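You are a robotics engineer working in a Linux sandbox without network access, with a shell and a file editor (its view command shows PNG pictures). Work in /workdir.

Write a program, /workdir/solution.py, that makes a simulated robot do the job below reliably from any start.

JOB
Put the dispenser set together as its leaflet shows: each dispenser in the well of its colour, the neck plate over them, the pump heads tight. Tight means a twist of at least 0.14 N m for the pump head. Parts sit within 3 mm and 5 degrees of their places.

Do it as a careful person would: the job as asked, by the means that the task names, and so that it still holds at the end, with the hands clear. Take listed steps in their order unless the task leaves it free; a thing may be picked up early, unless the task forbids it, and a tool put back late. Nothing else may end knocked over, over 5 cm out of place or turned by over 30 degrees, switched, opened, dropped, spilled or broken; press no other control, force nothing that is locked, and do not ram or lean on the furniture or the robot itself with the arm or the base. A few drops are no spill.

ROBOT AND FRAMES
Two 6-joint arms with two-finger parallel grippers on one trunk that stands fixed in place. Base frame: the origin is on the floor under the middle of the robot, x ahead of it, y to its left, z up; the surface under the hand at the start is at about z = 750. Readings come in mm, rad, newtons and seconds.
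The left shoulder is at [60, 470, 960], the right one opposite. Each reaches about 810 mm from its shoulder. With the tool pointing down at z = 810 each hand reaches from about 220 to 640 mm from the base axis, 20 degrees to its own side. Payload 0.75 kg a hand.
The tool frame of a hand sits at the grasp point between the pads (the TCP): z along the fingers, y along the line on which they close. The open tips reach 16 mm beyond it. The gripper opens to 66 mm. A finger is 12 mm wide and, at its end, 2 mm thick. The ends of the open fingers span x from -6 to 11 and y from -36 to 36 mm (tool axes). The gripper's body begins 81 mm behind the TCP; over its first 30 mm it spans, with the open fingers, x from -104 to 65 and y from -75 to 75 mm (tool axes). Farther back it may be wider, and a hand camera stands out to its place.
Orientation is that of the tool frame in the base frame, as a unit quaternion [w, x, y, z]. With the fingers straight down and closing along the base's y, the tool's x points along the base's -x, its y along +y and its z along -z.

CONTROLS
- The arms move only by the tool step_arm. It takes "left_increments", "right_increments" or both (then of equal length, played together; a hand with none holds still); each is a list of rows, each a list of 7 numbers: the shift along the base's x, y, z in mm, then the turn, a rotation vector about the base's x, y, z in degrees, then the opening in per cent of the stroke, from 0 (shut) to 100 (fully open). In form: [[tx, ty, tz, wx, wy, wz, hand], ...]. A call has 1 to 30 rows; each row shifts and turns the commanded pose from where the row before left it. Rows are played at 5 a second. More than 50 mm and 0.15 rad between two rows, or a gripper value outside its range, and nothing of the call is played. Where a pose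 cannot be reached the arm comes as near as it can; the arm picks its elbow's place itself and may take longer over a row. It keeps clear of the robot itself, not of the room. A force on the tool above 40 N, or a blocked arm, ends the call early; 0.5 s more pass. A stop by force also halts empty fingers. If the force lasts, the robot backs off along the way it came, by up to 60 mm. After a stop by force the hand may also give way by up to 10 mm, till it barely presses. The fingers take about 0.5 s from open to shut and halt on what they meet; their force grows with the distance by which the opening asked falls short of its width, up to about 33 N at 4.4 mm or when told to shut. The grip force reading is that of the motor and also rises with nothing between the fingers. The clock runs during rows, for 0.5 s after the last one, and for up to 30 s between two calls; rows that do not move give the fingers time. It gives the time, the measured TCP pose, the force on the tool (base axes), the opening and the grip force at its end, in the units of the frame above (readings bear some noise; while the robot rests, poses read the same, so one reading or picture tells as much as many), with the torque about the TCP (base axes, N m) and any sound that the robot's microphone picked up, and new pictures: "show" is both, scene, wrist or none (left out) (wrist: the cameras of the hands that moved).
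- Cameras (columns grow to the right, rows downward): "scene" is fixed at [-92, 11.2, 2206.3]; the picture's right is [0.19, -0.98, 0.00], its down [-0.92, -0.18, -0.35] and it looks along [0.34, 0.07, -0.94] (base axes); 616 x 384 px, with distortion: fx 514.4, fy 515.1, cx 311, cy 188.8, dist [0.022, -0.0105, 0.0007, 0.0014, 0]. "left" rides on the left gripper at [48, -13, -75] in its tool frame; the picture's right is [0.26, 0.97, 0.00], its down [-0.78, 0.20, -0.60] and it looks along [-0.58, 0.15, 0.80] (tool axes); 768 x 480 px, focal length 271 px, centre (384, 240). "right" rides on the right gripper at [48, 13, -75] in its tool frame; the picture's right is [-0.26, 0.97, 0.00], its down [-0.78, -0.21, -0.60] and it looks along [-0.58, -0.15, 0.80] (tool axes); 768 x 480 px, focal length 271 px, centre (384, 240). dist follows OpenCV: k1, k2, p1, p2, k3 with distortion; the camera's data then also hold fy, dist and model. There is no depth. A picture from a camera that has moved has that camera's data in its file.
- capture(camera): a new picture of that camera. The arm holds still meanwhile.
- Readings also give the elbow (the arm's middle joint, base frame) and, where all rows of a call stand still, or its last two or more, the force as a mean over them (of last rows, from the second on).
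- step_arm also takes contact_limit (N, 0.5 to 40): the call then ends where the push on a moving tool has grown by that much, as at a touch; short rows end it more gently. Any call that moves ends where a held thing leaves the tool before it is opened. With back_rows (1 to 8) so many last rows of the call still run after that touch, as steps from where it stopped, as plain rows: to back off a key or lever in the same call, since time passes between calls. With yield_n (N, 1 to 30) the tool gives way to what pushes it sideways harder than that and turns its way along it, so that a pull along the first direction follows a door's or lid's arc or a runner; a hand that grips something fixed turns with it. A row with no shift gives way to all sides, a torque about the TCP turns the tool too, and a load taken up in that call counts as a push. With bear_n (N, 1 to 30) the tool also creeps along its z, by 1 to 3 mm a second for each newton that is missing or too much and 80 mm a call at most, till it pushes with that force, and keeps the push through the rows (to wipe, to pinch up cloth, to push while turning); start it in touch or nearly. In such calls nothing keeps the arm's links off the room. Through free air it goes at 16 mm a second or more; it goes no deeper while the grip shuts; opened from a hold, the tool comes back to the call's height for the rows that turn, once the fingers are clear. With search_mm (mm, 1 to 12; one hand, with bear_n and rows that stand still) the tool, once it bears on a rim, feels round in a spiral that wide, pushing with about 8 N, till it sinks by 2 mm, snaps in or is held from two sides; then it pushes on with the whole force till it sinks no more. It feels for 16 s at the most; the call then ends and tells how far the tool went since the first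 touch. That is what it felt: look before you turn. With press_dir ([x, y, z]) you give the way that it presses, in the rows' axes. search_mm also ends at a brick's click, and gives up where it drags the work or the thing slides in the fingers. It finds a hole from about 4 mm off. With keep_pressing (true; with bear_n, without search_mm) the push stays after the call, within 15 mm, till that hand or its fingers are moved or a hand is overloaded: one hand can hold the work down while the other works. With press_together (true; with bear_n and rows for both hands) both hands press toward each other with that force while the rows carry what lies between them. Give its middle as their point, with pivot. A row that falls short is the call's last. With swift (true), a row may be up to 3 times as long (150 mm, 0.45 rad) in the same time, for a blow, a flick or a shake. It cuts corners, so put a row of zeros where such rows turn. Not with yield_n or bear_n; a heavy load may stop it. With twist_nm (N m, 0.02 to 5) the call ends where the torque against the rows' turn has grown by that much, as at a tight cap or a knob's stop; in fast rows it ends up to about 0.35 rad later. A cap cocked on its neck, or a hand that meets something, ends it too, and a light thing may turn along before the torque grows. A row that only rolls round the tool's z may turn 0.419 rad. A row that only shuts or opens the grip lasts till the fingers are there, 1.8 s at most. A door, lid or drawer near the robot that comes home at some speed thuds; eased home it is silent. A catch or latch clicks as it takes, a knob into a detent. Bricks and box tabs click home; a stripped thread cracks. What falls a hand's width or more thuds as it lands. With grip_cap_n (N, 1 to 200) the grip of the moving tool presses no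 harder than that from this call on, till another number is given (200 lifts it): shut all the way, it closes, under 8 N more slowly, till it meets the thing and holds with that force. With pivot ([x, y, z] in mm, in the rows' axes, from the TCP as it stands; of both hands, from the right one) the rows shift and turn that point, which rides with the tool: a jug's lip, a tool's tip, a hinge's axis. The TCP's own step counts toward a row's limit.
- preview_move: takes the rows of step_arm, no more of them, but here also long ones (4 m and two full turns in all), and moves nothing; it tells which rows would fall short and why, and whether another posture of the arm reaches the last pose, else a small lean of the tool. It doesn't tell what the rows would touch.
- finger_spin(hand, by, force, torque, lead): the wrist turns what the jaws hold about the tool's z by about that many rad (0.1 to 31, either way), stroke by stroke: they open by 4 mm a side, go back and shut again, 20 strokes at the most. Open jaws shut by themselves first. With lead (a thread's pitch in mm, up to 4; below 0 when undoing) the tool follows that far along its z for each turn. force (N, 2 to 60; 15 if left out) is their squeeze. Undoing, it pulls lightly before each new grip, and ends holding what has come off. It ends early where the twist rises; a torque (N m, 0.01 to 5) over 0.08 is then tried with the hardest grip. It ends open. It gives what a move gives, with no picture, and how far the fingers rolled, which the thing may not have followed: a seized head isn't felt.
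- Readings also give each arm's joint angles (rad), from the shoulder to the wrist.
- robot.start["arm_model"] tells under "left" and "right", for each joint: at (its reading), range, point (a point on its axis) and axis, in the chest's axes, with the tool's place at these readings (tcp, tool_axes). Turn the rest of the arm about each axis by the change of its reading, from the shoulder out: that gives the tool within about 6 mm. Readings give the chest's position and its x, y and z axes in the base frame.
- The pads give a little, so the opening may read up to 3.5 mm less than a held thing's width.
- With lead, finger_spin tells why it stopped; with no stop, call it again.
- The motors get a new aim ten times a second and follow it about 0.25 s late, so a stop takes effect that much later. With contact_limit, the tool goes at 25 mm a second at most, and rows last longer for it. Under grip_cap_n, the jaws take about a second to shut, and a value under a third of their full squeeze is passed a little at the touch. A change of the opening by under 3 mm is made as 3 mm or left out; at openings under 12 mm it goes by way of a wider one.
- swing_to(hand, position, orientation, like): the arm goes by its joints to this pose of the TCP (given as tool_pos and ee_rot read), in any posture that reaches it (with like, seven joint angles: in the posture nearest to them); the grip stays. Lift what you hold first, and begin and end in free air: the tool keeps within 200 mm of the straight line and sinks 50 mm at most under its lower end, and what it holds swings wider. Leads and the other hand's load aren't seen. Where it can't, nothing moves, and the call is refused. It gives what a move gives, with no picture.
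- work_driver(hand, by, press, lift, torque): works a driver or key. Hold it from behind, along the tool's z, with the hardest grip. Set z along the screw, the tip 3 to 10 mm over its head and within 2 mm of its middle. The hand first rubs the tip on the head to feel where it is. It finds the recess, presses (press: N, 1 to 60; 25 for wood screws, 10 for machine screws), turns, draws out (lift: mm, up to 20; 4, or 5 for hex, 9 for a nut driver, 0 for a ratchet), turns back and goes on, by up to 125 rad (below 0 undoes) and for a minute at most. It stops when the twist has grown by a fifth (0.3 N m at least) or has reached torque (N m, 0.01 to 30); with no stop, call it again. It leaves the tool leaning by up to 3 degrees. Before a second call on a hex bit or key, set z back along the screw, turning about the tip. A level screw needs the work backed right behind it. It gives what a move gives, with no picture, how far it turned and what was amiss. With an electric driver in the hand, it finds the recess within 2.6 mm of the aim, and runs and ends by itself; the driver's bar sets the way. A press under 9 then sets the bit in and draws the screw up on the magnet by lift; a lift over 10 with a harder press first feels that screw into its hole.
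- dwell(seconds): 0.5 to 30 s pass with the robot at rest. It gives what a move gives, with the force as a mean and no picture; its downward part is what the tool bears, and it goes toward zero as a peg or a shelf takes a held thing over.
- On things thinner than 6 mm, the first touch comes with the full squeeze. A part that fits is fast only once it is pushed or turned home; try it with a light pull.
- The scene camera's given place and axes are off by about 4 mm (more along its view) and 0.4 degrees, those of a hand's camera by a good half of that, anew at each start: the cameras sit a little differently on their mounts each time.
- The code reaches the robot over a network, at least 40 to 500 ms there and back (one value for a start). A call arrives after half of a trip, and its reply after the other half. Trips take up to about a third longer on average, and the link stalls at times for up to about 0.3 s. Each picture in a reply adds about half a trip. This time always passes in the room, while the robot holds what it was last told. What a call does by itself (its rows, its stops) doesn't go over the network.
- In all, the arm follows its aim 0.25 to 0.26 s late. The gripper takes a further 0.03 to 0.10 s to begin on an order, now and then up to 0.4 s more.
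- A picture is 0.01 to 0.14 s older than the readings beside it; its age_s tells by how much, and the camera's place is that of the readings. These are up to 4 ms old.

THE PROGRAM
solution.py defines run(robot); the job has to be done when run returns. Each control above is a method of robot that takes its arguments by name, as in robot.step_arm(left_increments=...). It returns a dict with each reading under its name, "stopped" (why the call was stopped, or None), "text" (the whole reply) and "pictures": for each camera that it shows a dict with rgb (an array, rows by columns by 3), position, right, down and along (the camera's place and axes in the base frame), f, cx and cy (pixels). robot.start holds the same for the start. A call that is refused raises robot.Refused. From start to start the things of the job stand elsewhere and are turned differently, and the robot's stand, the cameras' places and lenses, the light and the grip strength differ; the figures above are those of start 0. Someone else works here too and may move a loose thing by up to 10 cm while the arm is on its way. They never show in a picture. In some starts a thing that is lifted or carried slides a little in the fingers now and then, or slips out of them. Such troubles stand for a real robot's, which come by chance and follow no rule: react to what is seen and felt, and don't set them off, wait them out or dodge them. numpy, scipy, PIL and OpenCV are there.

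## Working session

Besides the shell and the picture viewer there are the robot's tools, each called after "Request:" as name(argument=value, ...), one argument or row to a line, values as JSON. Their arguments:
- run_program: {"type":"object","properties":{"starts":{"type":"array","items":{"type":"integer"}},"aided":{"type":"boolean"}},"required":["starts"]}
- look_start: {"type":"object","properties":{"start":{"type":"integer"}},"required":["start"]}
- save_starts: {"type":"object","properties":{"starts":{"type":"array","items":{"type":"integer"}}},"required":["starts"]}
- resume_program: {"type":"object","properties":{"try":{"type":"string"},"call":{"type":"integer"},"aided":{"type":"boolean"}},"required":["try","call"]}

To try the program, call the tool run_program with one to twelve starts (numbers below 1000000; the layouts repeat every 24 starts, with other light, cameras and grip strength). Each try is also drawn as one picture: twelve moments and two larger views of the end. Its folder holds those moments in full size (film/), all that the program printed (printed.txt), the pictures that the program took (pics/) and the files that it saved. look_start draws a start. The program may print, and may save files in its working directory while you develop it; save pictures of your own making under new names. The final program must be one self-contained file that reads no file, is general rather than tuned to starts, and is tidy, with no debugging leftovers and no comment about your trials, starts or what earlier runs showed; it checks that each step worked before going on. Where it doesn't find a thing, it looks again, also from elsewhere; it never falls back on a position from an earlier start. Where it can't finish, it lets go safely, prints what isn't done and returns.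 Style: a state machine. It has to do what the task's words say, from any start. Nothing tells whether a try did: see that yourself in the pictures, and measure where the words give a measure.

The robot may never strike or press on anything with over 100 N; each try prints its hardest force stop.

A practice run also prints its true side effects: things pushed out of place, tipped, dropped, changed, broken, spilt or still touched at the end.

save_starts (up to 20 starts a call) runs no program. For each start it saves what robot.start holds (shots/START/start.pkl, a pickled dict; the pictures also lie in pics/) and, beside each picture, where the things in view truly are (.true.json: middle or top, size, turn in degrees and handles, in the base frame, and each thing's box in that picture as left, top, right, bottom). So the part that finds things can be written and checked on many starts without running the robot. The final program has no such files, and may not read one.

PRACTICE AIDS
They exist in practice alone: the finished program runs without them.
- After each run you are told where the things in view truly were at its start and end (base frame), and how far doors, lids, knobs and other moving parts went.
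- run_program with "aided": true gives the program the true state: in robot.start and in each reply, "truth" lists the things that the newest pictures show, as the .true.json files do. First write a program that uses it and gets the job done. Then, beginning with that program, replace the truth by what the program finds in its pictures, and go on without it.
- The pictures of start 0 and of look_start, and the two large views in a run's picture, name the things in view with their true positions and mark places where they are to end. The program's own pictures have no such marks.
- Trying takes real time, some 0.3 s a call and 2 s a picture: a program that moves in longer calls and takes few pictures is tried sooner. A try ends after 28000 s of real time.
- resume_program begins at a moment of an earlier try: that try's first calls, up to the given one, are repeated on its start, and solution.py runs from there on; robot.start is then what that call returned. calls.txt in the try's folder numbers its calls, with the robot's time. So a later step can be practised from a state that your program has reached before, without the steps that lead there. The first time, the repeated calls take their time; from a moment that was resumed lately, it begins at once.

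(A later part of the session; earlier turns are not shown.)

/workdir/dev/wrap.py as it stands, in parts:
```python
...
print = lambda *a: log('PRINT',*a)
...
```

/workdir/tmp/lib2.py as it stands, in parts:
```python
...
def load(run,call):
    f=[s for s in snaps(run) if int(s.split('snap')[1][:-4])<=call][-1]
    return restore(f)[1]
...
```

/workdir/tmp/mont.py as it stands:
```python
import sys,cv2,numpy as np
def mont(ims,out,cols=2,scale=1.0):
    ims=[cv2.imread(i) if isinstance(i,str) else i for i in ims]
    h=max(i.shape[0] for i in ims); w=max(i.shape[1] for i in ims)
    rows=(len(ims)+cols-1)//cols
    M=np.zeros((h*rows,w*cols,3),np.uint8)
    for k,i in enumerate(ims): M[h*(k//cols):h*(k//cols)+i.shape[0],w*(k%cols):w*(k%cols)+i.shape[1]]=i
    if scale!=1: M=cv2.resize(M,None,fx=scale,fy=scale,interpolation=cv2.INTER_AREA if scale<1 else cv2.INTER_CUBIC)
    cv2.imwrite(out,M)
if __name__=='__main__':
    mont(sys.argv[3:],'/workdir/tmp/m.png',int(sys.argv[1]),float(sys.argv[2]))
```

View /workdir/tmp/m.jpg

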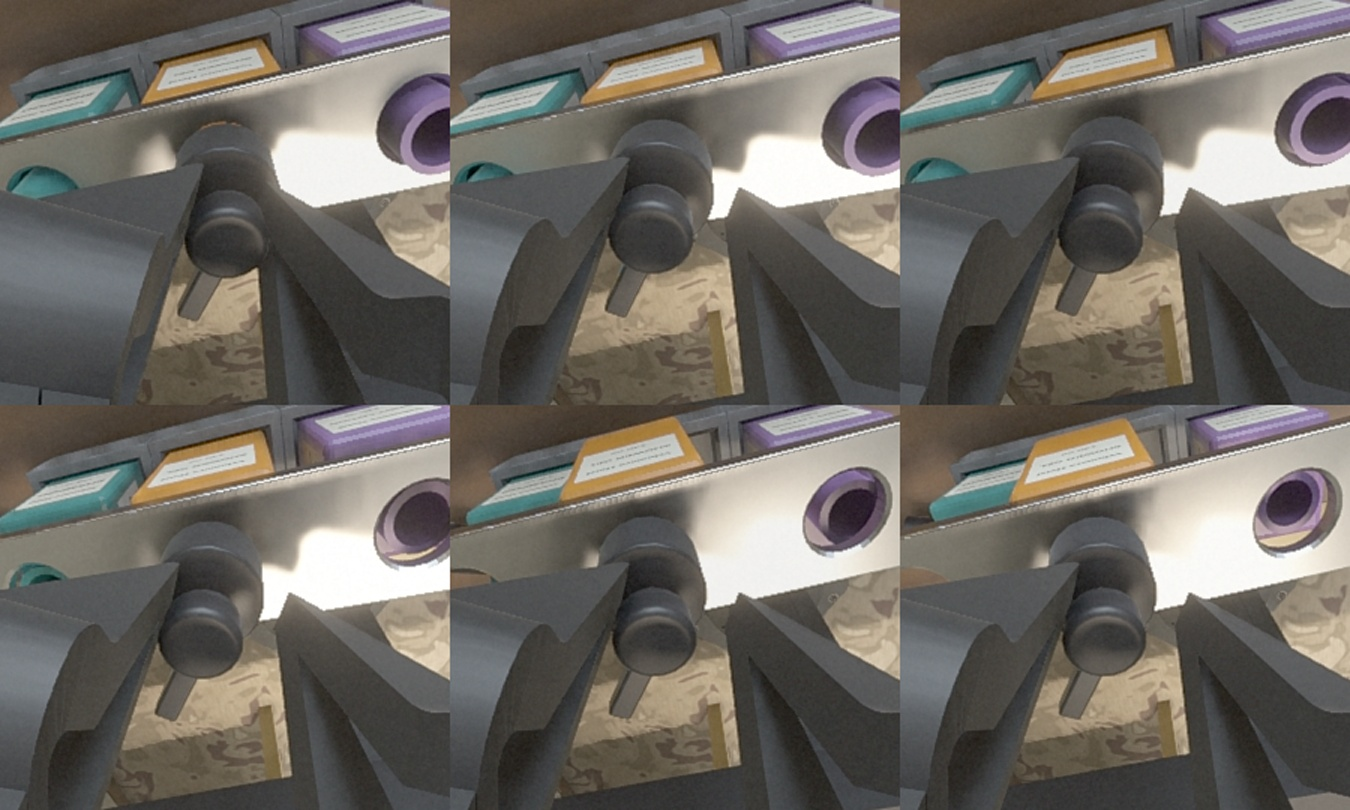

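```bash
cd /workdir && cat > tmp/t1.py <<'E'
exec(open('/workdir/tmp/lib2.py').read())
np.set_printoptions(precision=0,suppress=True,linewidth=200)
import itertools
for d in sorted(glob.glob('/workdir/runs/030*')):
    try: S=pickle.load(open(d+'/servo.pkl','rb'))
    except: continue
    i=0
    for k,g in itertools.groupby(S,key=lambda s:s[8]):
        g=list(g)
        if k=='roll':
            p=S[i-1]; z=np.array([s[3][2,3] for s in g])-p[3][2,3]; o=np.array([s[6] for s in g]); F=np.array([s[4] for s in g])
            print(d[-3:],p[0],len(g),'o %.1f %.1f-%.1f'%(p[6],o.min(),o.max()),'dz pinch %.1f'%(p[3][2,3]-S[i-2][3][2,3]),'z %.1f..%.1f end %.1f'%(z.min(),z.max(),z[-1]),'Fz %.0f..%.0f Fxy %.0f'%(F[:,2].min(),F[:,2].max(),norm(F[:,:2],axis=1).max()))
            if (d[-2:],p[0]) in (('88',597),('92',741)): print('    ',z.round(1).tolist(),o.tolist(),F[:,2].tolist(),sep='\n')
        i+=len(g)
E
python3 tmp/t1.py
```

```text
101 488 25 o 16.8 16.8-16.8 dz pinch -0.1 z -3.3..0.0 end -3.3 Fz -3..6 Fxy 11
101 531 16 o 17.2 17.2-17.2 dz pinch 0.0 z -2.0..0.0 end -2.0 Fz -1..5 Fxy 10
101 568 14 o 17.2 17.2-17.2 dz pinch 0.1 z -1.6..0.1 end -1.6 Fz -1..6 Fxy 10
101 599 12 o 17.2 16.8-17.2 dz pinch 0.1 z -0.2..-0.1 end -0.1 Fz -1..1 Fxy 9
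101 694 14 o 16.8 16.8-16.8 dz pinch -0.1 z -1.4..0.0 end -1.4 Fz -2..4 Fxy 4
101 722 15 o 16.8 16.8-17.2 dz pinch -1.2 z -1.6..0.0 end -1.6 Fz -2..7 Fxy 7
101 754 14 o 17.2 17.2-17.2 dz pinch -0.1 z -1.5..0.0 end -1.5 Fz 0..3 Fxy 4
101 783 15 o 16.8 16.8-16.8 dz pinch -0.2 z -1.4..0.0 end -1.4 Fz -1..1 Fxy 6
101 812 7 o 16.8 16.8-17.2 dz pinch -0.2 z -2.1..-0.4 end -2.1 Fz 2..8 Fxy 3
101 1084 17 o 17.2 17.2-17.2 dz pinch 0.3 z -1.4..0.0 end -1.4 Fz -1..1 Fxy 13
101 1119 14 o 16.8 16.8-16.8 dz pinch -0.2 z -0.8..0.3 end 0.1 Fz -5..6 Fxy 9
101 1153 15 o 17.2 17.2-17.2 dz pinch -0.1 z -1.4..1.1 end -1.4 Fz -1..5 Fxy 12
101 1184 16 o 17.2 16.8-17.2 dz pinch -0.1 z -3.4..-0.2 end -3.4 Fz 0..10 Fxy 12
101 1222 5 o 17.2 17.2-17.6 dz pinch 1.8 z -0.1..0.0 end -0.1 Fz -0..3 Fxy 12
103 581 24 o 16.9 16.9-16.9 dz pinch -0.2 z -3.0..-0.2 end -3.0 Fz -2..10 Fxy 6
103 623 14 o 15.9 15.9-15.9 dz pinch 0.0 z -2.3..0.2 end -2.3 Fz -4..3 Fxy 11
103 655 15 o 16.9 16.9-16.9 dz pinch 0.1 z -1.5..0.1 end -1.5 Fz -1..1 Fxy 8
103 688 12 o 16.9 16.6-16.9 dz pinch 0.2 z -0.4..-0.1 end -0.4 Fz -0..5 Fxy 8
103 841 15 o 17.2 17.2-17.2 dz pinch 0.7 z -0.8..0.4 end 0.0 Fz -1..3 Fxy 12
103 873 14 o 16.9 16.9-16.9 dz pinch 1.1 z -2.8..1.8 end -2.8 Fz -6..6 Fxy 10
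103 904 15 o 16.9 16.9-16.9 dz pinch 0.2 z -1.5..0.8 end -1.5 Fz -1..1 Fxy 10
103 1005 16 o 16.9 16.6-16.9 dz pinch 0.0 z -1.7..0.0 end -1.7 Fz -3..5 Fxy 12
103 1155 15 o 16.9 16.9-16.9 dz pinch -0.3 z -0.9..0.6 end -0.9 Fz -1..2 Fxy 6
103 1184 14 o 16.9 16.9-16.9 dz pinch -0.3 z -1.1..0.1 end -1.1 Fz -1..5 Fxy 5
103 1215 15 o 16.9 16.9-16.9 dz pinch 0.3 z -0.8..0.0 end -0.3 Fz -1..1 Fxy 9
103 1244 14 o 16.9 16.9-16.9 dz pinch -0.4 z -1.2..0.0 end -1.2 Fz -0..5 Fxy 6
103 1272 3 o 16.9 16.4-16.9 dz pinch -1.1 z 0.0..0.0 end 0.0 Fz -1..0 Fxy 4
104 557 17 o 16.7 16.7-16.7 dz pinch -0.3 z -2.3..-0.1 end -2.3 Fz 1..11 Fxy 5
104 589 14 o 16.7 16.7-16.9 dz pinch -0.1 z -1.7..-0.3 end -1.7 Fz 0..9 Fxy 6
104 618 15 o 16.7 16.7-16.7 dz pinch -0.4 z -1.7..0.0 end -1.7 Fz -0..8 Fxy 6
104 650 14 o 16.7 16.5-16.7 dz pinch 0.4 z -0.7..-0.1 end -0.5 Fz -1..2 Fxy 8
104 815 23 o 16.9 16.7-16.9 dz pinch -0.1 z -2.6..-0.1 end -2.6 Fz -1..3 Fxy 10
104 856 14 o 16.9 16.9-16.9 dz pinch 0.8 z -1.8..0.0 end -1.4 Fz -1..6 Fxy 9
104 886 15 o 16.9 16.9-16.9 dz pinch 0.1 z -1.1..0.7 end -1.1 Fz -1..5 Fxy 9
104 919 8 o 16.9 16.7-16.9 dz pinch 0.5 z -0.7..-0.1 end -0.7 Fz -1..5 Fxy 8
104 1058 23 o 15.6 15.2-15.6 dz pinch -0.5 z -0.2..0.8 end 0.7 Fz -4..0 Fxy 7
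104 1100 14 o 16.9 16.9-16.9 dz pinch 0.0 z -1.8..-0.1 end -1.8 Fz -0..8 Fxy 5
104 1129 15 o 16.7 16.7-16.7 dz pinch 0.0 z -1.5..0.0 end -1.5 Fz 1..4 Fxy 5
104 1158 8 o 16.7 16.5-16.7 dz pinch -0.1 z -0.8..0.0 end -0.8 Fz -0..8 Fxy 5
105 519 22 o 16.8 16.8-16.8 dz pinch -0.4 z -2.7..0.0 end -2.7 Fz 0..9 Fxy 6
105 556 14 o 16.8 16.8-16.8 dz pinch -1.3 z -1.0..0.0 end 0.0 Fz -5..2 Fxy 6
105 587 15 o 16.8 16.8-16.8 dz pinch 0.0 z -1.8..0.9 end -1.8 Fz -0..9 Fxy 7
105 616 8 o 16.8 16.4-16.8 dz pinch -0.5 z -0.7..-0.2 end -0.7 Fz -3..1 Fxy 7
105 766 23 o 16.8 16.8-16.8 dz pinch 0.1 z -2.0..2.8 end -2.0 Fz -6..1 Fxy 10
105 803 14 o 16.8 16.8-16.8 dz pinch -0.4 z -1.8..0.0 end -1.6 Fz 2..13 Fxy 8
105 835 15 o 16.8 16.8-16.8 dz pinch -1.4 z -1.7..0.0 end -1.7 Fz -0..9 Fxy 7
105 867 8 o 16.8 16.6-16.8 dz pinch 1.1 z 0.2..0.2 end 0.2 Fz -0..1 Fxy 6
105 1013 23 o 16.8 16.8-16.8 dz pinch -0.2 z -2.3..-0.2 end -2.3 Fz -1..8 Fxy 6
105 1052 14 o 16.8 16.8-16.8 dz pinch 0.0 z -0.1..0.3 end 0.1 Fz -1..1 Fxy 7
105 1081 15 o 16.8 16.8-16.8 dz pinch -0.1 z -1.0..0.0 end -1.0 Fz -2..4 Fxy 4
105 1112 8 o 16.8 16.6-16.8 dz pinch -0.1 z 0.0..0.2 end 0.2 Fz -3..1 Fxy 3
106 491 24 o 16.0 15.7-16.0 dz pinch 0.0 z -0.9..0.5 end 0.0 Fz -6..2 Fxy 5
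106 529 15 o 16.6 16.6-16.6 dz pinch -0.2 z -1.6..-0.1 end -1.6 Fz -0..10 Fxy 6
106 563 14 o 16.6 16.6-16.6 dz pinch 0.4 z -0.7..0.1 end -0.6 Fz -0..1 Fxy 9
106 596 10 o 16.6 16.6-16.6 dz pinch -0.1 z -1.0..0.0 end -0.9 Fz -3..6 Fxy 6
106 708 24 o 16.6 16.6-16.6 dz pinch -0.2 z -2.4..0.0 end -1.6 Fz -4..4 Fxy 7
106 750 15 o 17.0 17.0-17.0 dz pinch 0.0 z -1.0..0.1 end -1.0 Fz -0..1 Fxy 5
106 780 14 o 16.6 16.6-16.6 dz pinch -0.7 z -1.2..0.0 end -1.2 Fz -3..2 Fxy 5
106 815 5 o 16.6 16.6-16.6 dz pinch 0.0 z -0.3..0.0 end -0.3 Fz -1..0 Fxy 2
106 955 15 o 17.0 17.0-17.0 dz pinch 0.1 z -1.3..0.1 end -1.3 Fz -1..1 Fxy 7
106 989 14 o 16.6 16.6-16.6 dz pinch 0.0 z -0.7..-0.2 end -0.6 Fz -1..2 Fxy 6
106 1017 15 o 16.6 16.6-16.6 dz pinch -0.3 z -1.3..-0.5 end -1.3 Fz -2..9 Fxy 4
106 1049 16 o 16.0 16.0-16.0 dz pinch 0.3 z -0.6..0.2 end -0.6 Fz -5..1 Fxy 7
t87 890 23 o 16.0 16.0-16.0 dz pinch -0.5 z -0.6..2.4 end 1.8 Fz -4..-0 Fxy 6
t87 932 14 o 17.0 17.0-17.0 dz pinch 0.0 z -2.1..0.0 end -2.1 Fz 0..15 Fxy 5
t87 961 15 o 16.8 16.8-16.8 dz pinch 0.0 z -1.1..0.1 end -1.1 Fz -1..1 Fxy 7
t87 993 8 o 16.8 16.8-16.8 dz pinch 0.2 z 0.0..1.4 end 1.4 Fz -1..0 Fxy 5
t87 1091 25 o 16.6 16.6-16.6 dz pinch -0.3 z -3.0..-0.1 end -2.7 Fz -1..10 Fxy 8
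t87 1133 15 o 16.6 16.6-16.6 dz pinch 0.3 z -1.6..-0.1 end -1.3 Fz -0..3 Fxy 11
t87 1168 14 o 16.6 16.6-16.6 dz pinch -0.2 z -1.5..0.1 end -1.4 Fz -1..1 Fxy 8
t87 1199 5 o 16.6 16.6-16.6 dz pinch 0.0 z -0.5..0.0 end -0.5 Fz -2..5 Fxy 12
t87 1288 25 o 16.8 16.6-16.8 dz pinch -0.3 z -3.2..0.0 end -3.2 Fz -0..10 Fxy 4
t87 1328 14 o 16.6 16.6-16.6 dz pinch -0.4 z -1.8..0.0 end -1.8 Fz -1..4 Fxy 7
t87 1362 15 o 16.8 16.8-16.8 dz pinch 0.1 z -2.0..0.0 end -2.0 Fz -1..11 Fxy 6
t87 1393 6 o 16.8 16.6-16.8 dz pinch -0.9 z -0.2..0.0 end -0.2 Fz 2..4 Fxy 3
t88 597 23 o 16.0 15.9-16.0 dz pinch -3.0 z 0.0..2.3 end 2.0 Fz -5..0 Fxy 7
    
[0.0, 0.0, 0.9, 2.3, 1.8, 1.8, 1.8, 1.8, 1.7, 1.7, 2.0, 1.8, 1.8, 0.2, 0.1, 0.1, 0.1, 0.4, 1.4, 1.5, 2.0, 2.0, 2.0]
[16.0, 16.0, 16.0, 15.9, 15.9, 15.9, 15.9, 15.9, 15.9, 15.9, 15.9, 15.9, 15.9, 15.9, 15.9, 15.9, 15.9, 15.9, 15.9, 15.9, 15.9, 15.9, 15.9]
[-1.7, -4.0, -3.2, -4.5, -0.5, -2.0, -2.2, -1.2, -2.1, -1.8, -4.5, -4.3, -4.2, 0.3, -2.3, -3.9, -5.1, -4.4, -4.4, -5.2, -4.1, -3.8, -2.8]
t92 673 25 o 16.8 16.8-16.8 dz pinch 0.0 z -2.1..0.0 end -2.0 Fz -3..3 Fxy 4
t92 711 14 o 16.8 16.8-16.8 dz pinch -0.4 z -1.4..0.0 end -1.4 Fz 1..7 Fxy 4
t92 741 15 o 15.1 15.1-15.4 dz pinch -1.4 z -0.4..3.7 end 1.0 Fz -5..6 Fxy 8
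    
[-0.3, -0.4, -0.4, -0.3, -0.2, 0.1, 1.4, 2.6, 3.7, 3.7, 3.6, 2.8, 2.4, 1.5, 1.0]
[15.1, 15.1, 15.1, 15.1, 15.4, 15.1, 15.1, 15.1, 15.1, 15.1, 15.1, 15.1, 15.1, 15.1, 15.1]
[6.4, 2.8, -0.1, -2.7, -3.5, -5.1, -3.6, -4.1, -3.3, -2.1, -1.2, -1.5, -0.7, -2.6, -0.9]
t95 624 16 o 16.9 16.6-16.9 dz pinch -0.1 z -1.8..0.0 end -1.8 Fz -1..7 Fxy 10
t95 715 15 o 16.9 16.9-16.9 dz pinch -0.5 z -2.1..-0.3 end -2.0 Fz -1..9 Fxy 9
t95 746 14 o 16.9 16.9-16.9 dz pinch 0.3 z -1.1..2.5 end -1.1 Fz -4..1 Fxy 12
t95 778 14 o 17.2 16.9-17.2 dz pinch 0.0 z -1.4..0.0 end -1.4 Fz -1..3 Fxy 10
t95 895 17 o 16.6 16.6-16.6 dz pinch 0.0 z -2.0..0.0 end -2.0 Fz -0..4 Fxy 7
t95 931 14 o 16.9 16.9-16.9 dz pinch 0.0 z -0.5..0.9 end -0.4 Fz -1..2 Fxy 8
t95 963 15 o 16.9 16.9-16.9 dz pinch 0.3 z -0.1..0.3 end 0.3 Fz -1..1 Fxy 7
t95 993 12 o 16.9 16.6-16.9 dz pinch -0.4 z -1.3..0.0 end -1.3 Fz -1..8 Fxy 6
t95 1161 20 o 16.9 16.9-16.9 dz pinch 0.0 z -2.2..0.0 end -2.2 Fz -1..7 Fxy 11
t95 1195 14 o 16.9 16.9-16.9 dz pinch -0.5 z -1.0..0.1 end -1.0 Fz 2..11 Fxy 8
t95 1230 15 o 16.6 16.6-16.6 dz pinch 0.0 z -0.1..4.1 end 2.0 Fz -9..-1 Fxy 10
t95 1261 10 o 16.9 16.9-16.9 dz pinch 0.7 z -0.7..-0.1 end -0.7 Fz -1..5 Fxy 10
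t97 668 24 o 16.9 16.9-16.9 dz pinch 0.6 z -2.6..2.3 end -2.6 Fz -5..2 Fxy 12
t97 709 14 o 16.8 16.8-16.8 dz pinch -0.1 z -1.5..0.0 end -1.5 Fz -1..4 Fxy 7
t97 737 15 o 16.8 16.8-16.8 dz pinch -0.2 z -1.1..-0.1 end -0.2 Fz -3..2 Fxy 11
t97 771 13 o 16.9 16.5-17.0 dz pinch 0.3 z -0.9..0.0 end -0.9 Fz -1..2 Fxy 9
t97 879 17 o 17.2 17.0-17.2 dz pinch 0.1 z -2.0..0.1 end -2.0 Fz -1..12 Fxy 12
t97 912 14 o 16.8 16.8-16.8 dz pinch 0.0 z -1.4..-0.1 end -1.4 Fz -0..4 Fxy 8
t97 945 15 o 16.6 16.6-16.6 dz pinch 0.0 z -1.4..0.4 end 0.4 Fz -2..1 Fxy 10
t97 978 14 o 16.6 16.4-16.6 dz pinch 0.1 z -1.1..1.5 end -1.0 Fz -1..2 Fxy 9
t97 1138 15 o 16.6 16.6-16.6 dz pinch 0.0 z 0.0..1.4 end 1.2 Fz -3..0 Fxy 9
t97 1170 14 o 17.0 17.0-17.0 dz pinch 1.1 z -1.8..-0.2 end -1.7 Fz -1..4 Fxy 7
t97 1206 15 o 16.8 16.8-16.8 dz pinch -0.1 z -1.8..-0.1 end -1.8 Fz -1..5 Fxy 7
t97 1237 15 o 16.6 16.2-16.6 dz pinch -0.2 z -1.6..0.1 end -1.4 Fz -4..2 Fxy 7
t99 486 22 o 16.8 16.8-16.8 dz pinch 0.0 z -1.8..-0.1 end -1.5 Fz -1..2 Fxy 7
t99 526 14 o 16.8 16.8-16.8 dz pinch 0.1 z -0.9..0.3 end -0.6 Fz -2..1 Fxy 10
t99 554 15 o 16.8 16.8-16.8 dz pinch -0.4 z -1.8..-0.3 end -1.8 Fz -0..9 Fxy 7
t99 586 8 o 17.0 17.0-17.0 dz pinch 0.1 z -0.3..0.1 end -0.3 Fz 0..2 Fxy 10
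t99 749 24 o 16.8 16.8-16.8 dz pinch -0.4 z -3.0..-0.1 end -2.9 Fz -0..9 Fxy 9
t99 851 15 o 16.8 16.8-16.8 dz pinch -0.3 z -2.1..-0.2 end -2.1 Fz -1..9 Fxy 7
t99 882 14 o 16.8 16.8-16.8 dz pinch 0.0 z -1.3..0.1 end -1.2 Fz -1..4 Fxy 8
t99 912 6 o 16.8 16.8-16.8 dz pinch -0.8 z -0.3..0.0 end -0.3 Fz -0..2 Fxy 10
t99 1175 23 o 16.8 16.8-16.8 dz pinch 0.0 z -0.6..1.0 end 1.0 Fz -8..-0 Fxy 9
t99 1212 14 o 16.8 16.8-16.8 dz pinch -0.4 z -1.7..-0.1 end -1.7 Fz -0..10 Fxy 4
t99 1242 15 o 16.8 16.8-16.8 dz pinch -0.9 z -1.5..-0.1 end -1.5 Fz -1..8 Fxy 5
t99 1271 7 o 16.8 16.8-16.8 dz pinch -0.9 z -0.5..0.0 end -0.5 Fz -2..2 Fxy 2
```

```bash
cd /workdir && cat src/k_plan.py src/h_room.py
```

```text
# ---------------------------------------------------------------- planning

Move = collections.namedtuple("Move", "merit arm part hold width opening origin goal use")

RUN_UP = 8.0  # the drop over which a part is brought into line
UPRIGHT_REACH = 568.0  # how far from its shoulder a hand works well pointing straight down
HANDY = 24.0  # the merit below which a move is cramped


def best_of(moves):
    return max(filter(None, moves), key=lambda move: move.merit, default=None)


class Planner:
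    """Chooses arms, holds and goals that are in reach and leave the most room."""

    def __init__(self, arms, room):
        self.arms, self.room = arms, room
        self.random = np.random.default_rng(0)
        self.margin, self.moved = 3.0, []

    def sift(self, side, stations, openings, costs, bodies, least):
        """The indices, merits and clearances of candidates in reach that have the least room at all their stations."""
        joints, least_ease = inverse(side, stations[0]), 0.07 if self.margin > 2 else 0.04
        merits = -3 * (abs(joints[:, 3]) - 1.3).clip(0) - 12 * (0.95 - joints[:, 2]).clip(0) - costs
        order = np.argsort(-merits + self.random.normal(0, 5, len(merits)))
        order = order[(leeway(joints[order]) > least_ease) & (stations[0][order, 2, 2] < -0.15)][:5000]
        joints = inverse(side, np.array([tools[order] for tools in stations]))
        ease = leeway(joints).min(0)
        space = np.where(ease > least_ease, 30.0, least)
        for postures, coarseness in [(joints[0], 11), (joints[0], 3), *zip(joints, itertools.repeat(1))]:
            space[np.cumsum(space > least) > 200 * coarseness ** 1.35] = least
            for opening in np.unique(openings):
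                live = (space > least) & (openings[order] == opening)
                space[live] = np.minimum(space[live], self.room.arm_space(
                    side, postures[live], hand_balls(opening)[::coarseness], bodies, grazing=True))
        merits = merits[order] + 30 * np.minimum(ease, 0.25) + np.interp(space, (0, 3, 7, 20), (-10, 0, 10, 15))
        return order[space > least], merits[space > least], space[space > least]

    def grasps(self, arm, part, starts, use):
        """Moves, still without a goal, by which the arm can take the part at one of the poses.

        Where few are found, the search closes in on those with the most room.
        """
        draws = self.random.random((7, 30000))
        for allowance in (5, 2, 0):
            holds, widths, costs = part.grips(draws, use)
            origins = starts[(draws[5] * len(starts)).astype(int)]
            openings = np.minimum(widths + 9 + 5 * np.floor(3 * draws[6]), FULL_OPENING)
            tools = origins @ inv(holds)
            stations = [*(backed(tools, distance) for distance in (0, 15, 32, APPROACH)), shifted(tools, 45 * Z)]
            order, merits, space = self.sift(arm.side, stations, openings, costs - 0.4 * (openings - widths),
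                                             self.room.known(part), self.margin - allowance)
            for width in np.unique(widths):
                balls = hand_balls(width)
                squeeze = part.at(pose()).distance(apply(inv(holds[order]), balls[:, :3])) - 2 * balls[:, 3].clip(0, 4)
                space[(squeeze.min(1) < -0.5) & (widths[order] == width)] = -np.inf
            if np.sum(space > self.margin) > 60 or not len(order):
                break
            best = self.random.choice(order[np.argsort(-space)[:40]], 2000)
            draws = (draws[:, best] + self.random.normal(0, 0.03, (7, len(best)))).clip(0, 0.999)
        return [Move(merit, arm, part, holds[i], widths[i], openings[i], origins[i], None, use)
                for i, merit in zip(order[space > self.margin], merits[space > self.margin])]

    def pairings(self, grasps, goals, bonus):
        """Moves that pair an arm's grasps with goals at which it can let go."""
        if not grasps or not len(goals):
            return []
        merits, (arm, *_), (part, *_), holds, widths, *_, (use, *_) = zip(*grasps)
        i, j = np.divmod(self.random.permutation(len(grasps) * len(goals))[:40000], len(goals))
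        tools = goals[j] @ inv(np.array(holds))[i]
        rise = {Use.SEAT: part.STOPS[0] + RUN_UP, Use.CARRY: 30, Use.DRAG: 5}[use]
        stations = [tools, backed(tools, 20), backed(tools, APPROACH), shifted(tools, rise / 2 * Z), shifted(tools, rise * Z)]
        costs = -np.take(merits, i) - bonus[j]
        if use is Use.DRAG:
            costs += self.drag_costs(arm.side, part, tools, goals[j], np.array(holds)[i])
        order, merits, _ = self.sift(arm.side, stations, np.minimum(np.take(widths, i) + RELEASE, FULL_OPENING),
                                     costs, self.room.known(part), self.margin)
        return [grasps[i[k]]._replace(merit=merit, goal=goals[j[k]]) for k, merit in zip(order, merits)]

    def drag_costs(self, side, part, tools, goals, holds):
        """A drag is best made by the leading end, and without turning the arm's soft base."""
        starts = part.pose @ inv(holds)
        leading = np.sum(unit(starts[:, :2, 3] - part.place[:2]) * unit((goals - part.pose)[:, :2, 3]), 1)
        return 150 * abs(inverse(side, tools) - inverse(side, starts))[:, 0] - 6 * leading

    def moves(self, part, use, goals, bonus, starts=None):
        """Ways for either arm to bring a part, from its pose or one of those given, to a goal."""
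        starts = part.pose[None] if starts is None else starts
        return [move for arm in self.arms if len(starts) and len(goals)
                for move in self.pairings(self.grasps(arm, part, starts, use), goals, bonus)]

    def by_way_of(self, moves, use, ends):
        """The best of the moves after which the part can be taken anew and brought to one of the ends."""
        onward = moves and best_of(self.moves(moves[0].part, use, np.array([move.goal for move in moves]),
                                              np.array([move.merit for move in moves]), ends))
        return onward and best_of(move for move in moves if np.array_equal(move.goal, onward.goal))

    def free_seats(self, part):
        """Seats and their merits; of the necks, the middle one is best taken first."""
        seats = self.room.seats(part)
        for other in self.room.known(part):
            if self.room.on_neck(other):
                seats = seats[norm(seats[:, :3, 3] - other.place, axis=1) > 30]
        return seats, -0.05 * norm((seats - self.room.caddy.pose)[:, :2, 3], axis=1)

    def on_board(self, part, axes, rim, count):
        """Random poses of a part resting on the board with the given axes, turned any way."""
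        board = self.room.board
        turned = pose(axes=spin(2, self.random.uniform(-np.pi, np.pi, count)) @ axes)
        points = apply(turned, part.corners)
        limit = board.extent[:2] - rim
        low, high = -limit - points[..., :2].min(1), limit - points[..., :2].max(1)
        places = np.c_[low + (high - low) * self.random.random((count, 2)), -points[..., 2].min(1)]
        return board.pose @ shifted(turned, places)

    def free_spots(self, part):
        """Poses on the board with room round them, and their merits; a lying bottle is best stood up."""
        roll, attitudes = heading(part.pose[2]), [np.eye(3)]
        if isinstance(part, Pump):
            attitudes = spin(1, -np.pi / 2) @ spin(2, np.array([-25, 0, 25]) * DEG - roll)
        elif isinstance(part, Bottle) and part.pose[2, 2] < 0.8:
            attitudes.append(spin(1, -np.pi / 2) @ spin(2, wrap(roll, np.pi / 2) - roll))
        spots = np.vstack([self.on_board(part, axes, 20 if isinstance(part, Pump) else 8, 4000 // len(attitudes))
                           for axes in attitudes])
        space = self.room.space(shifted(spots, 3 * Z), part.balls[::3], self.room.known(part), grazing=True)
        bonus = 0.4 * space.clip(0, 45) + 25 * spots[:, 2, 2] - 8 * angle(spots[:, 2, :3], part.pose[2, :3])
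        return spots[space > 10], bonus[space > 10]

    def to_seat(self, part):
        return best_of(self.moves(part, Use.SEAT, *self.free_seats(part)))

    def aside(self, part):
        return best_of(self.moves(part, Use.CARRY, *self.free_spots(part)))

    def toward_seat(self, part):
        """A move that lays a part better for its seat, or that at least draws a bottle out of a tight place."""
        spots, bonus = self.free_spots(part)
        move = self.by_way_of(self.moves(part, Use.CARRY, spots, bonus), Use.SEAT, self.free_seats(part)[0])
        if move or not isinstance(part, Bottle) or part.pose[2, 2] > 0.5:
            return move
        steps = self.random.uniform(-1, 1, (900, 6)) * [110, 110, 0, 0, 0, 70 * DEG]
        steps[:, :2] *= self.random.uniform(0.2, 1, (900, 1))
        goals = np.array([nudged(part.pose, step) for step in steps])
        return self.by_way_of(self.drags(part, goals, -0.05 * np.array([*map(size, steps)])), Use.CARRY, spots)

    def swept(self, part, goal):
        return np.array([nudged(part.pose, share * gap(part.pose, goal)) for share in np.linspace(0, 1, 11)])

    def drags(self, part, goals, bonus):
        """Moves that draw a part straight over the surface that it rests on."""
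        room = self.room
        others = room.known(*room.assembly().parts) if part is room.caddy else room.known(part)
        ways = np.array([self.swept(part, goal) for goal in goals]).reshape(-1, 11, 4, 4)
        space = room.space(shifted(ways, 12 * Z), part.balls[::2], others, grazing=True)
        ground = room.height(apply(ways, part.corners)).min(-1)
        free = ((space > np.linspace(-3, 12, 11)) & (ground > ground[:, :1].clip(None, 0) - 1.5)).all(1)
        return self.moves(part, Use.DRAG, goals[free], (bonus + 0.2 * space[:, -1].clip(0, 45))[free])

    def overreach(self, caddies):
        """By how much the farthest well lies beyond the reach of an upright hand."""
        wells = apply(caddies, lattice(WELLS, [0], [0]))
        return np.min([stretch(side, wells) for side in SIDES], 0).max(-1) - UPRIGHT_REACH

    def stands(self):
        """Poses of the caddy with all wells in reach, the handiest first, and their merits."""
        room, caddy = self.room, self.room.caddy
        goals = self.on_board(caddy, np.eye(3), 6, 40000)
        goals = goals[self.overreach(goals) < -8]
        wells = apply(goals, lattice(WELLS, [0], [100]))
        bonus = (-0.12 * norm(wells - apply(caddy.pose, lattice(WELLS, [0], [100])), axis=2).max(1)
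                 - 0.2 * self.overreach(goals).clip(-25) + 0.1 * room.terrain.distance(wells).min(1).clip(0, 130)
                 - 0.1 * np.max([stretch(side, wells) for side in SIDES], (0, 2)).clip(690))
        order = np.argsort(-bonus + self.random.normal(0, 4, len(bonus)))[:300]
        return goals[order], bonus[order]

    def restand(self, parts):
        """Of a few unlike slides of the set, the one that leaves the most parts a way on, after their count."""
        room, caddy, tried = self.room, self.room.caddy, []
        moves = self.drags(caddy, *self.stands())
        while moves and len(tried) < 6 and all(ways < len(parts) for ways, _ in tried):
            move = best_of(moves)
            moves = [other for other in moves if size(gap(other.goal, move.goal)) > 30]
            room.shift(caddy, move.goal)
            tried.append((sum(self.onward(part) is not None for part in parts), move))
            room.shift(caddy, move.origin)
        return max(tried, key=lambda item: item[0], default=(0, None))

    def with_load(self, move):
        """The move again, else one aside, for the part as it now lies in the fingers; or None."""
        part, grasp = move.part, move._replace(merit=0, hold=move.arm.hold)
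        goals = self.free_seats(part) if move.use is Use.SEAT else (move.goal[None], np.zeros(1))
        for self.margin in (3.0, 0.5):
            for again in filter(None, [best_of(self.pairings([grasp], *goals))]):
                return again
        return best_of(self.pairings([grasp._replace(use=Use.CARRY)], *self.free_spots(part)))

    def straddle(self, arm, pump, width):
        """The upright tool pose round a pump head's collar or top, clear of the nozzles, with the longest stroke."""
        room = self.room
        turns = heading(pump.pose[:3, 0]) + np.add.outer((0, 180), (-10, 0, 10)).ravel() * DEG
        level = (25 if width == Pump.COLLAR else 46) + np.clip(room.offset(pump)[2], -THREAD_LENGTH, 6)
        tools = pose(apply(room.seat(pump), level * Z), spin(2, turns) @ DOWN)
        rolls = inverse(arm.side, tools)[:, 5]
        space = room.space(tools, hand_balls(width + RELEASE), [other for other in room.pumps if other is not pump])
        return tools[np.argmin(np.where(rolls > LOWEST[5] + 0.12, rolls - space.clip(None, 3), np.inf))]

    def burdens(self, part):
        """The loose pieces that lie on or over a part."""
        def over(other):
            points = apply(other.pose, other.balls[:, :3])
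            return any(part.distance(points - drop * Z).min() < min(part.distance(points).min() - 1, 1)
                       for drop in (3, 7, 12, 18, 24, 30))

        return [other for other in self.room.loose() if other.place[2] > part.place[2] and over(other)]

    def make_room(self, part, poses, plan):
        """A move aside of a loose piece that lies near the part's poses and keeps the plan from working."""
        points = apply(poses, part.balls[:, :3])
        near = {other: other.distance(points).min() for other in self.room.loose() if other is not part}
        hidden, culprit = {}, None
        for other in sorted(near, key=near.get):
            if not culprit and near[other] < 100:
                hidden[other], other.pose = other.pose, None
                culprit = plan() and other
        for other in hidden:
            other.pose = hidden[other]
        return culprit and self.aside((self.burdens(culprit) or [culprit])[0])

    def onward(self, part):
        """The move to the part's seat, unless that is so cramped that a detour is better."""
        move = self.to_seat(part)
        return move if move and (move.merit > HANDY or part in self.moved) else self.toward_seat(part) or move

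    def options(self):
        """Moves that bring the job on, from the most direct to those that only make room."""
        room = self.room
        due = [part for part in room.loose() if type(part) is type(room.loose()[0])]
        free = [part for part in due if not self.burdens(part)]
        if isinstance(due[0], Pump) and self.overreach(room.caddy.pose) > 0:
            yield self.restand(free)[1]
            goals, bonus = self.stands()
            yield self.make_room(room.caddy, np.r_[[room.caddy.pose], goals[:5]], lambda: self.drags(room.caddy, goals, bonus))
            return
        if isinstance(due[0], Pump):
            yield best_of(move for move in map(self.to_seat, free) if move and move.merit > HANDY)
        side = min(SIDES, key=lambda side: sum(stretch(side, part.place) for part in due))
        free.sort(key=lambda part: (part.pose[2, 2] > 0.5, -stretch(side, room.seat(part)[:3, 3])))
        yield from map(self.onward, free)
        for part in due:
            yield from map(self.aside, self.burdens(part))
            yield self.make_room(part, part.pose, functools.partial(self.onward, part))
        yield from (self.aside(part) for part in free if part not in self.moved[-2:])
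        if self.margin < 3:
            ways, move = self.restand(free)
            yield move if ways else None
        if self.margin < 1:
            yield from map(self.aside, free)

    def next_move(self):
        for self.margin in (3.0, 2.0, 0.5, -1.0):
            for move in filter(None, self.options()):
                self.moved.append(move.part)
                return move
        raise Setback("no part can be moved safely")


# -------------------------------------------------------------- the room

# Heights of the parts' origins over the caddy's when they sit; a pump head before it is screwed down.
SEAT_HEIGHT = {Bottle: 43.0, Plate: 79.0, Pump: 84.0}
THREAD_PITCH, THREAD_LENGTH = 3.0, 6.0


class Room:
    """What is known of the things on the table, and how much space they leave."""

    def __init__(self):
        self.board, self.caddy, self.plate = Board(), Caddy(), Plate()
        self.bottles = [Bottle(colour) for colour in COLOURS]
        self.pumps = [Pump() for _ in WELLS]
        self.pieces = [*self.bottles, self.plate, *self.pumps]
        self.parts = [self.board, self.caddy, *self.pieces]
        self.terrain = Terrain()
        self.surveyed, self.unsure = False, True

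    def known(self, *but):
        return [part for part in self.parts if part.pose is not None and part not in but]

    def seats(self, part):
        """The poses at which a piece sits in the set, whether they are free or not."""
        wells, count = {Bottle: ([part.well], 4), Plate: ([0], 2), Pump: (WELLS, 24)}[type(part)]
        return self.caddy.pose @ np.array([pose([x, 0, SEAT_HEIGHT[type(part)]], spin(2, 2 * np.pi * k / count))
                                           for x in wells for k in range(count)])

    def seat(self, part):
        """The seat nearest to the piece."""
        return min(self.seats(part), key=lambda seat: norm(gap(part.pose, seat) * [1, 1, 1, 10, 10, 10]))

    def niches(self, part):
        """Poses at which a part sits in or round others that are known."""
        if part is self.caddy:
            return [bottle.pose @ pose(axes=spin(2, turn)) @ pose([x, 0, -SEAT_HEIGHT[Bottle]])
                    for bottle in self.bottles if abs(apply(inv(self.board.pose), bottle.place)[2] - 64) < 4
                    for turn in (0, np.pi / 2) for x in WELLS]
        if self.caddy.pose is None or part is self.board:
            return []
        holes = [self.board.pose @ pose([205, y, 56]) for y in Board.HOLES if part in self.pumps]
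        return [*self.seats(part)[::24], *holes]

    def offset(self, part):
        """The step from a piece's nearest seat to where it is; endless while either is unknown."""
        if part.pose is None or self.caddy.pose is None:
            return np.full(6, np.inf)
        return gap(self.seat(part), part.pose)

    def sits(self, part):
        """Whether a piece is in its seat, which leaves it hardly any play; a pump head, straight on a thread."""
        off = self.offset(part)
        if isinstance(part, Pump):
            return norm(off[:2]) < 4.5 and -12 < off[2] < 4 and norm(off[3:5]) < 6.5 * DEG
        return norm(off[:2]) < 6 and abs(off[2]) < 5 and norm(off[3:]) < 6.5 * DEG

    def caught(self, part):
        """Whether a piece is so far into its seat that it can be let go; a pump head may be cocked on the rim."""
        off = self.offset(part)
        shift, turn = (10, norm(off[3:5]) / 25) if isinstance(part, Pump) else (2.5, norm(off[3:]) / 6)
        return self.sits(part) or (norm(off[:2]) < shift and -12 < off[2] < part.CAUGHT and turn < DEG)

    def on_neck(self, part):
        return isinstance(part, Pump) and self.caught(part)

    def well_under(self, pump):
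        return round(apply(inv(self.caddy.pose), self.seat(pump)[:3, 3])[0])

    def covered(self):
        return self.bottles if self.sits(self.plate) else []

    def assembly(self):
        return Group(self.known(self.board, *self.loose()), self.caddy.pose, "caddy")

    def loose(self):
        return [part for part in self.known(self.board, self.caddy, *self.covered())
                if not self.sits(part) and not self.on_neck(part)]

    def shift(self, part, where):
        """Notes a part's new pose; the caddy stays level and takes along all that it holds."""
        if part is not self.caddy:
            part.pose = where
            return
        motion = pose(where[:3, 3], frame(self.board.pose[:3, 2], where[:3, 1])) @ inv(part.pose)
        for member in self.assembly().parts:
            member.pose = motion @ member.pose

    def height(self, points):
        """How far points are over the board or table, or, while unsure, over what may stand there."""
        if self.unsure:
            return points[..., 2] - (TABLE_Z + 135)
        local = apply(inv(self.board.pose), points)
        return local[..., 2] + np.clip((abs(local[..., :2]) - self.board.extent[:2]).max(-1) - 3, 0, 8)

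    def space(self, tools, balls, bodies, grazing=False):
        """The least distance from everything of balls that ride on each tool pose.

        When grazing, mere points may come close to the board and table.
        """
        points = apply(tools, balls[:, :3])
        height = self.height(points) * np.where(grazing & (balls[:, 3] == 0), 60, 1)
        distance = np.minimum(height, self.terrain.distance(points))
        for body in [PLATFORM, *bodies]:
            distance = np.minimum(distance, (body.block if body is self.board else body).distance(points))
        return (distance - balls[:, 3]).min(-1)

    def arm_space(self, side, joints, balls, bodies, grazing=False):
        """The same for arm postures, with the forearm."""
        tools, points, axes = chain(side, joints)
        forearms = pose(points[..., 2, :], frame(axes[..., 3, :], axes[..., 2, :]))
        sleeve = np.array([(0, 0, z, 45) for z in np.linspace(0, FOREARM, 7)])
        return np.minimum(self.space(tools, balls, bodies, grazing), self.space(forearms, sleeve, bodies))
```

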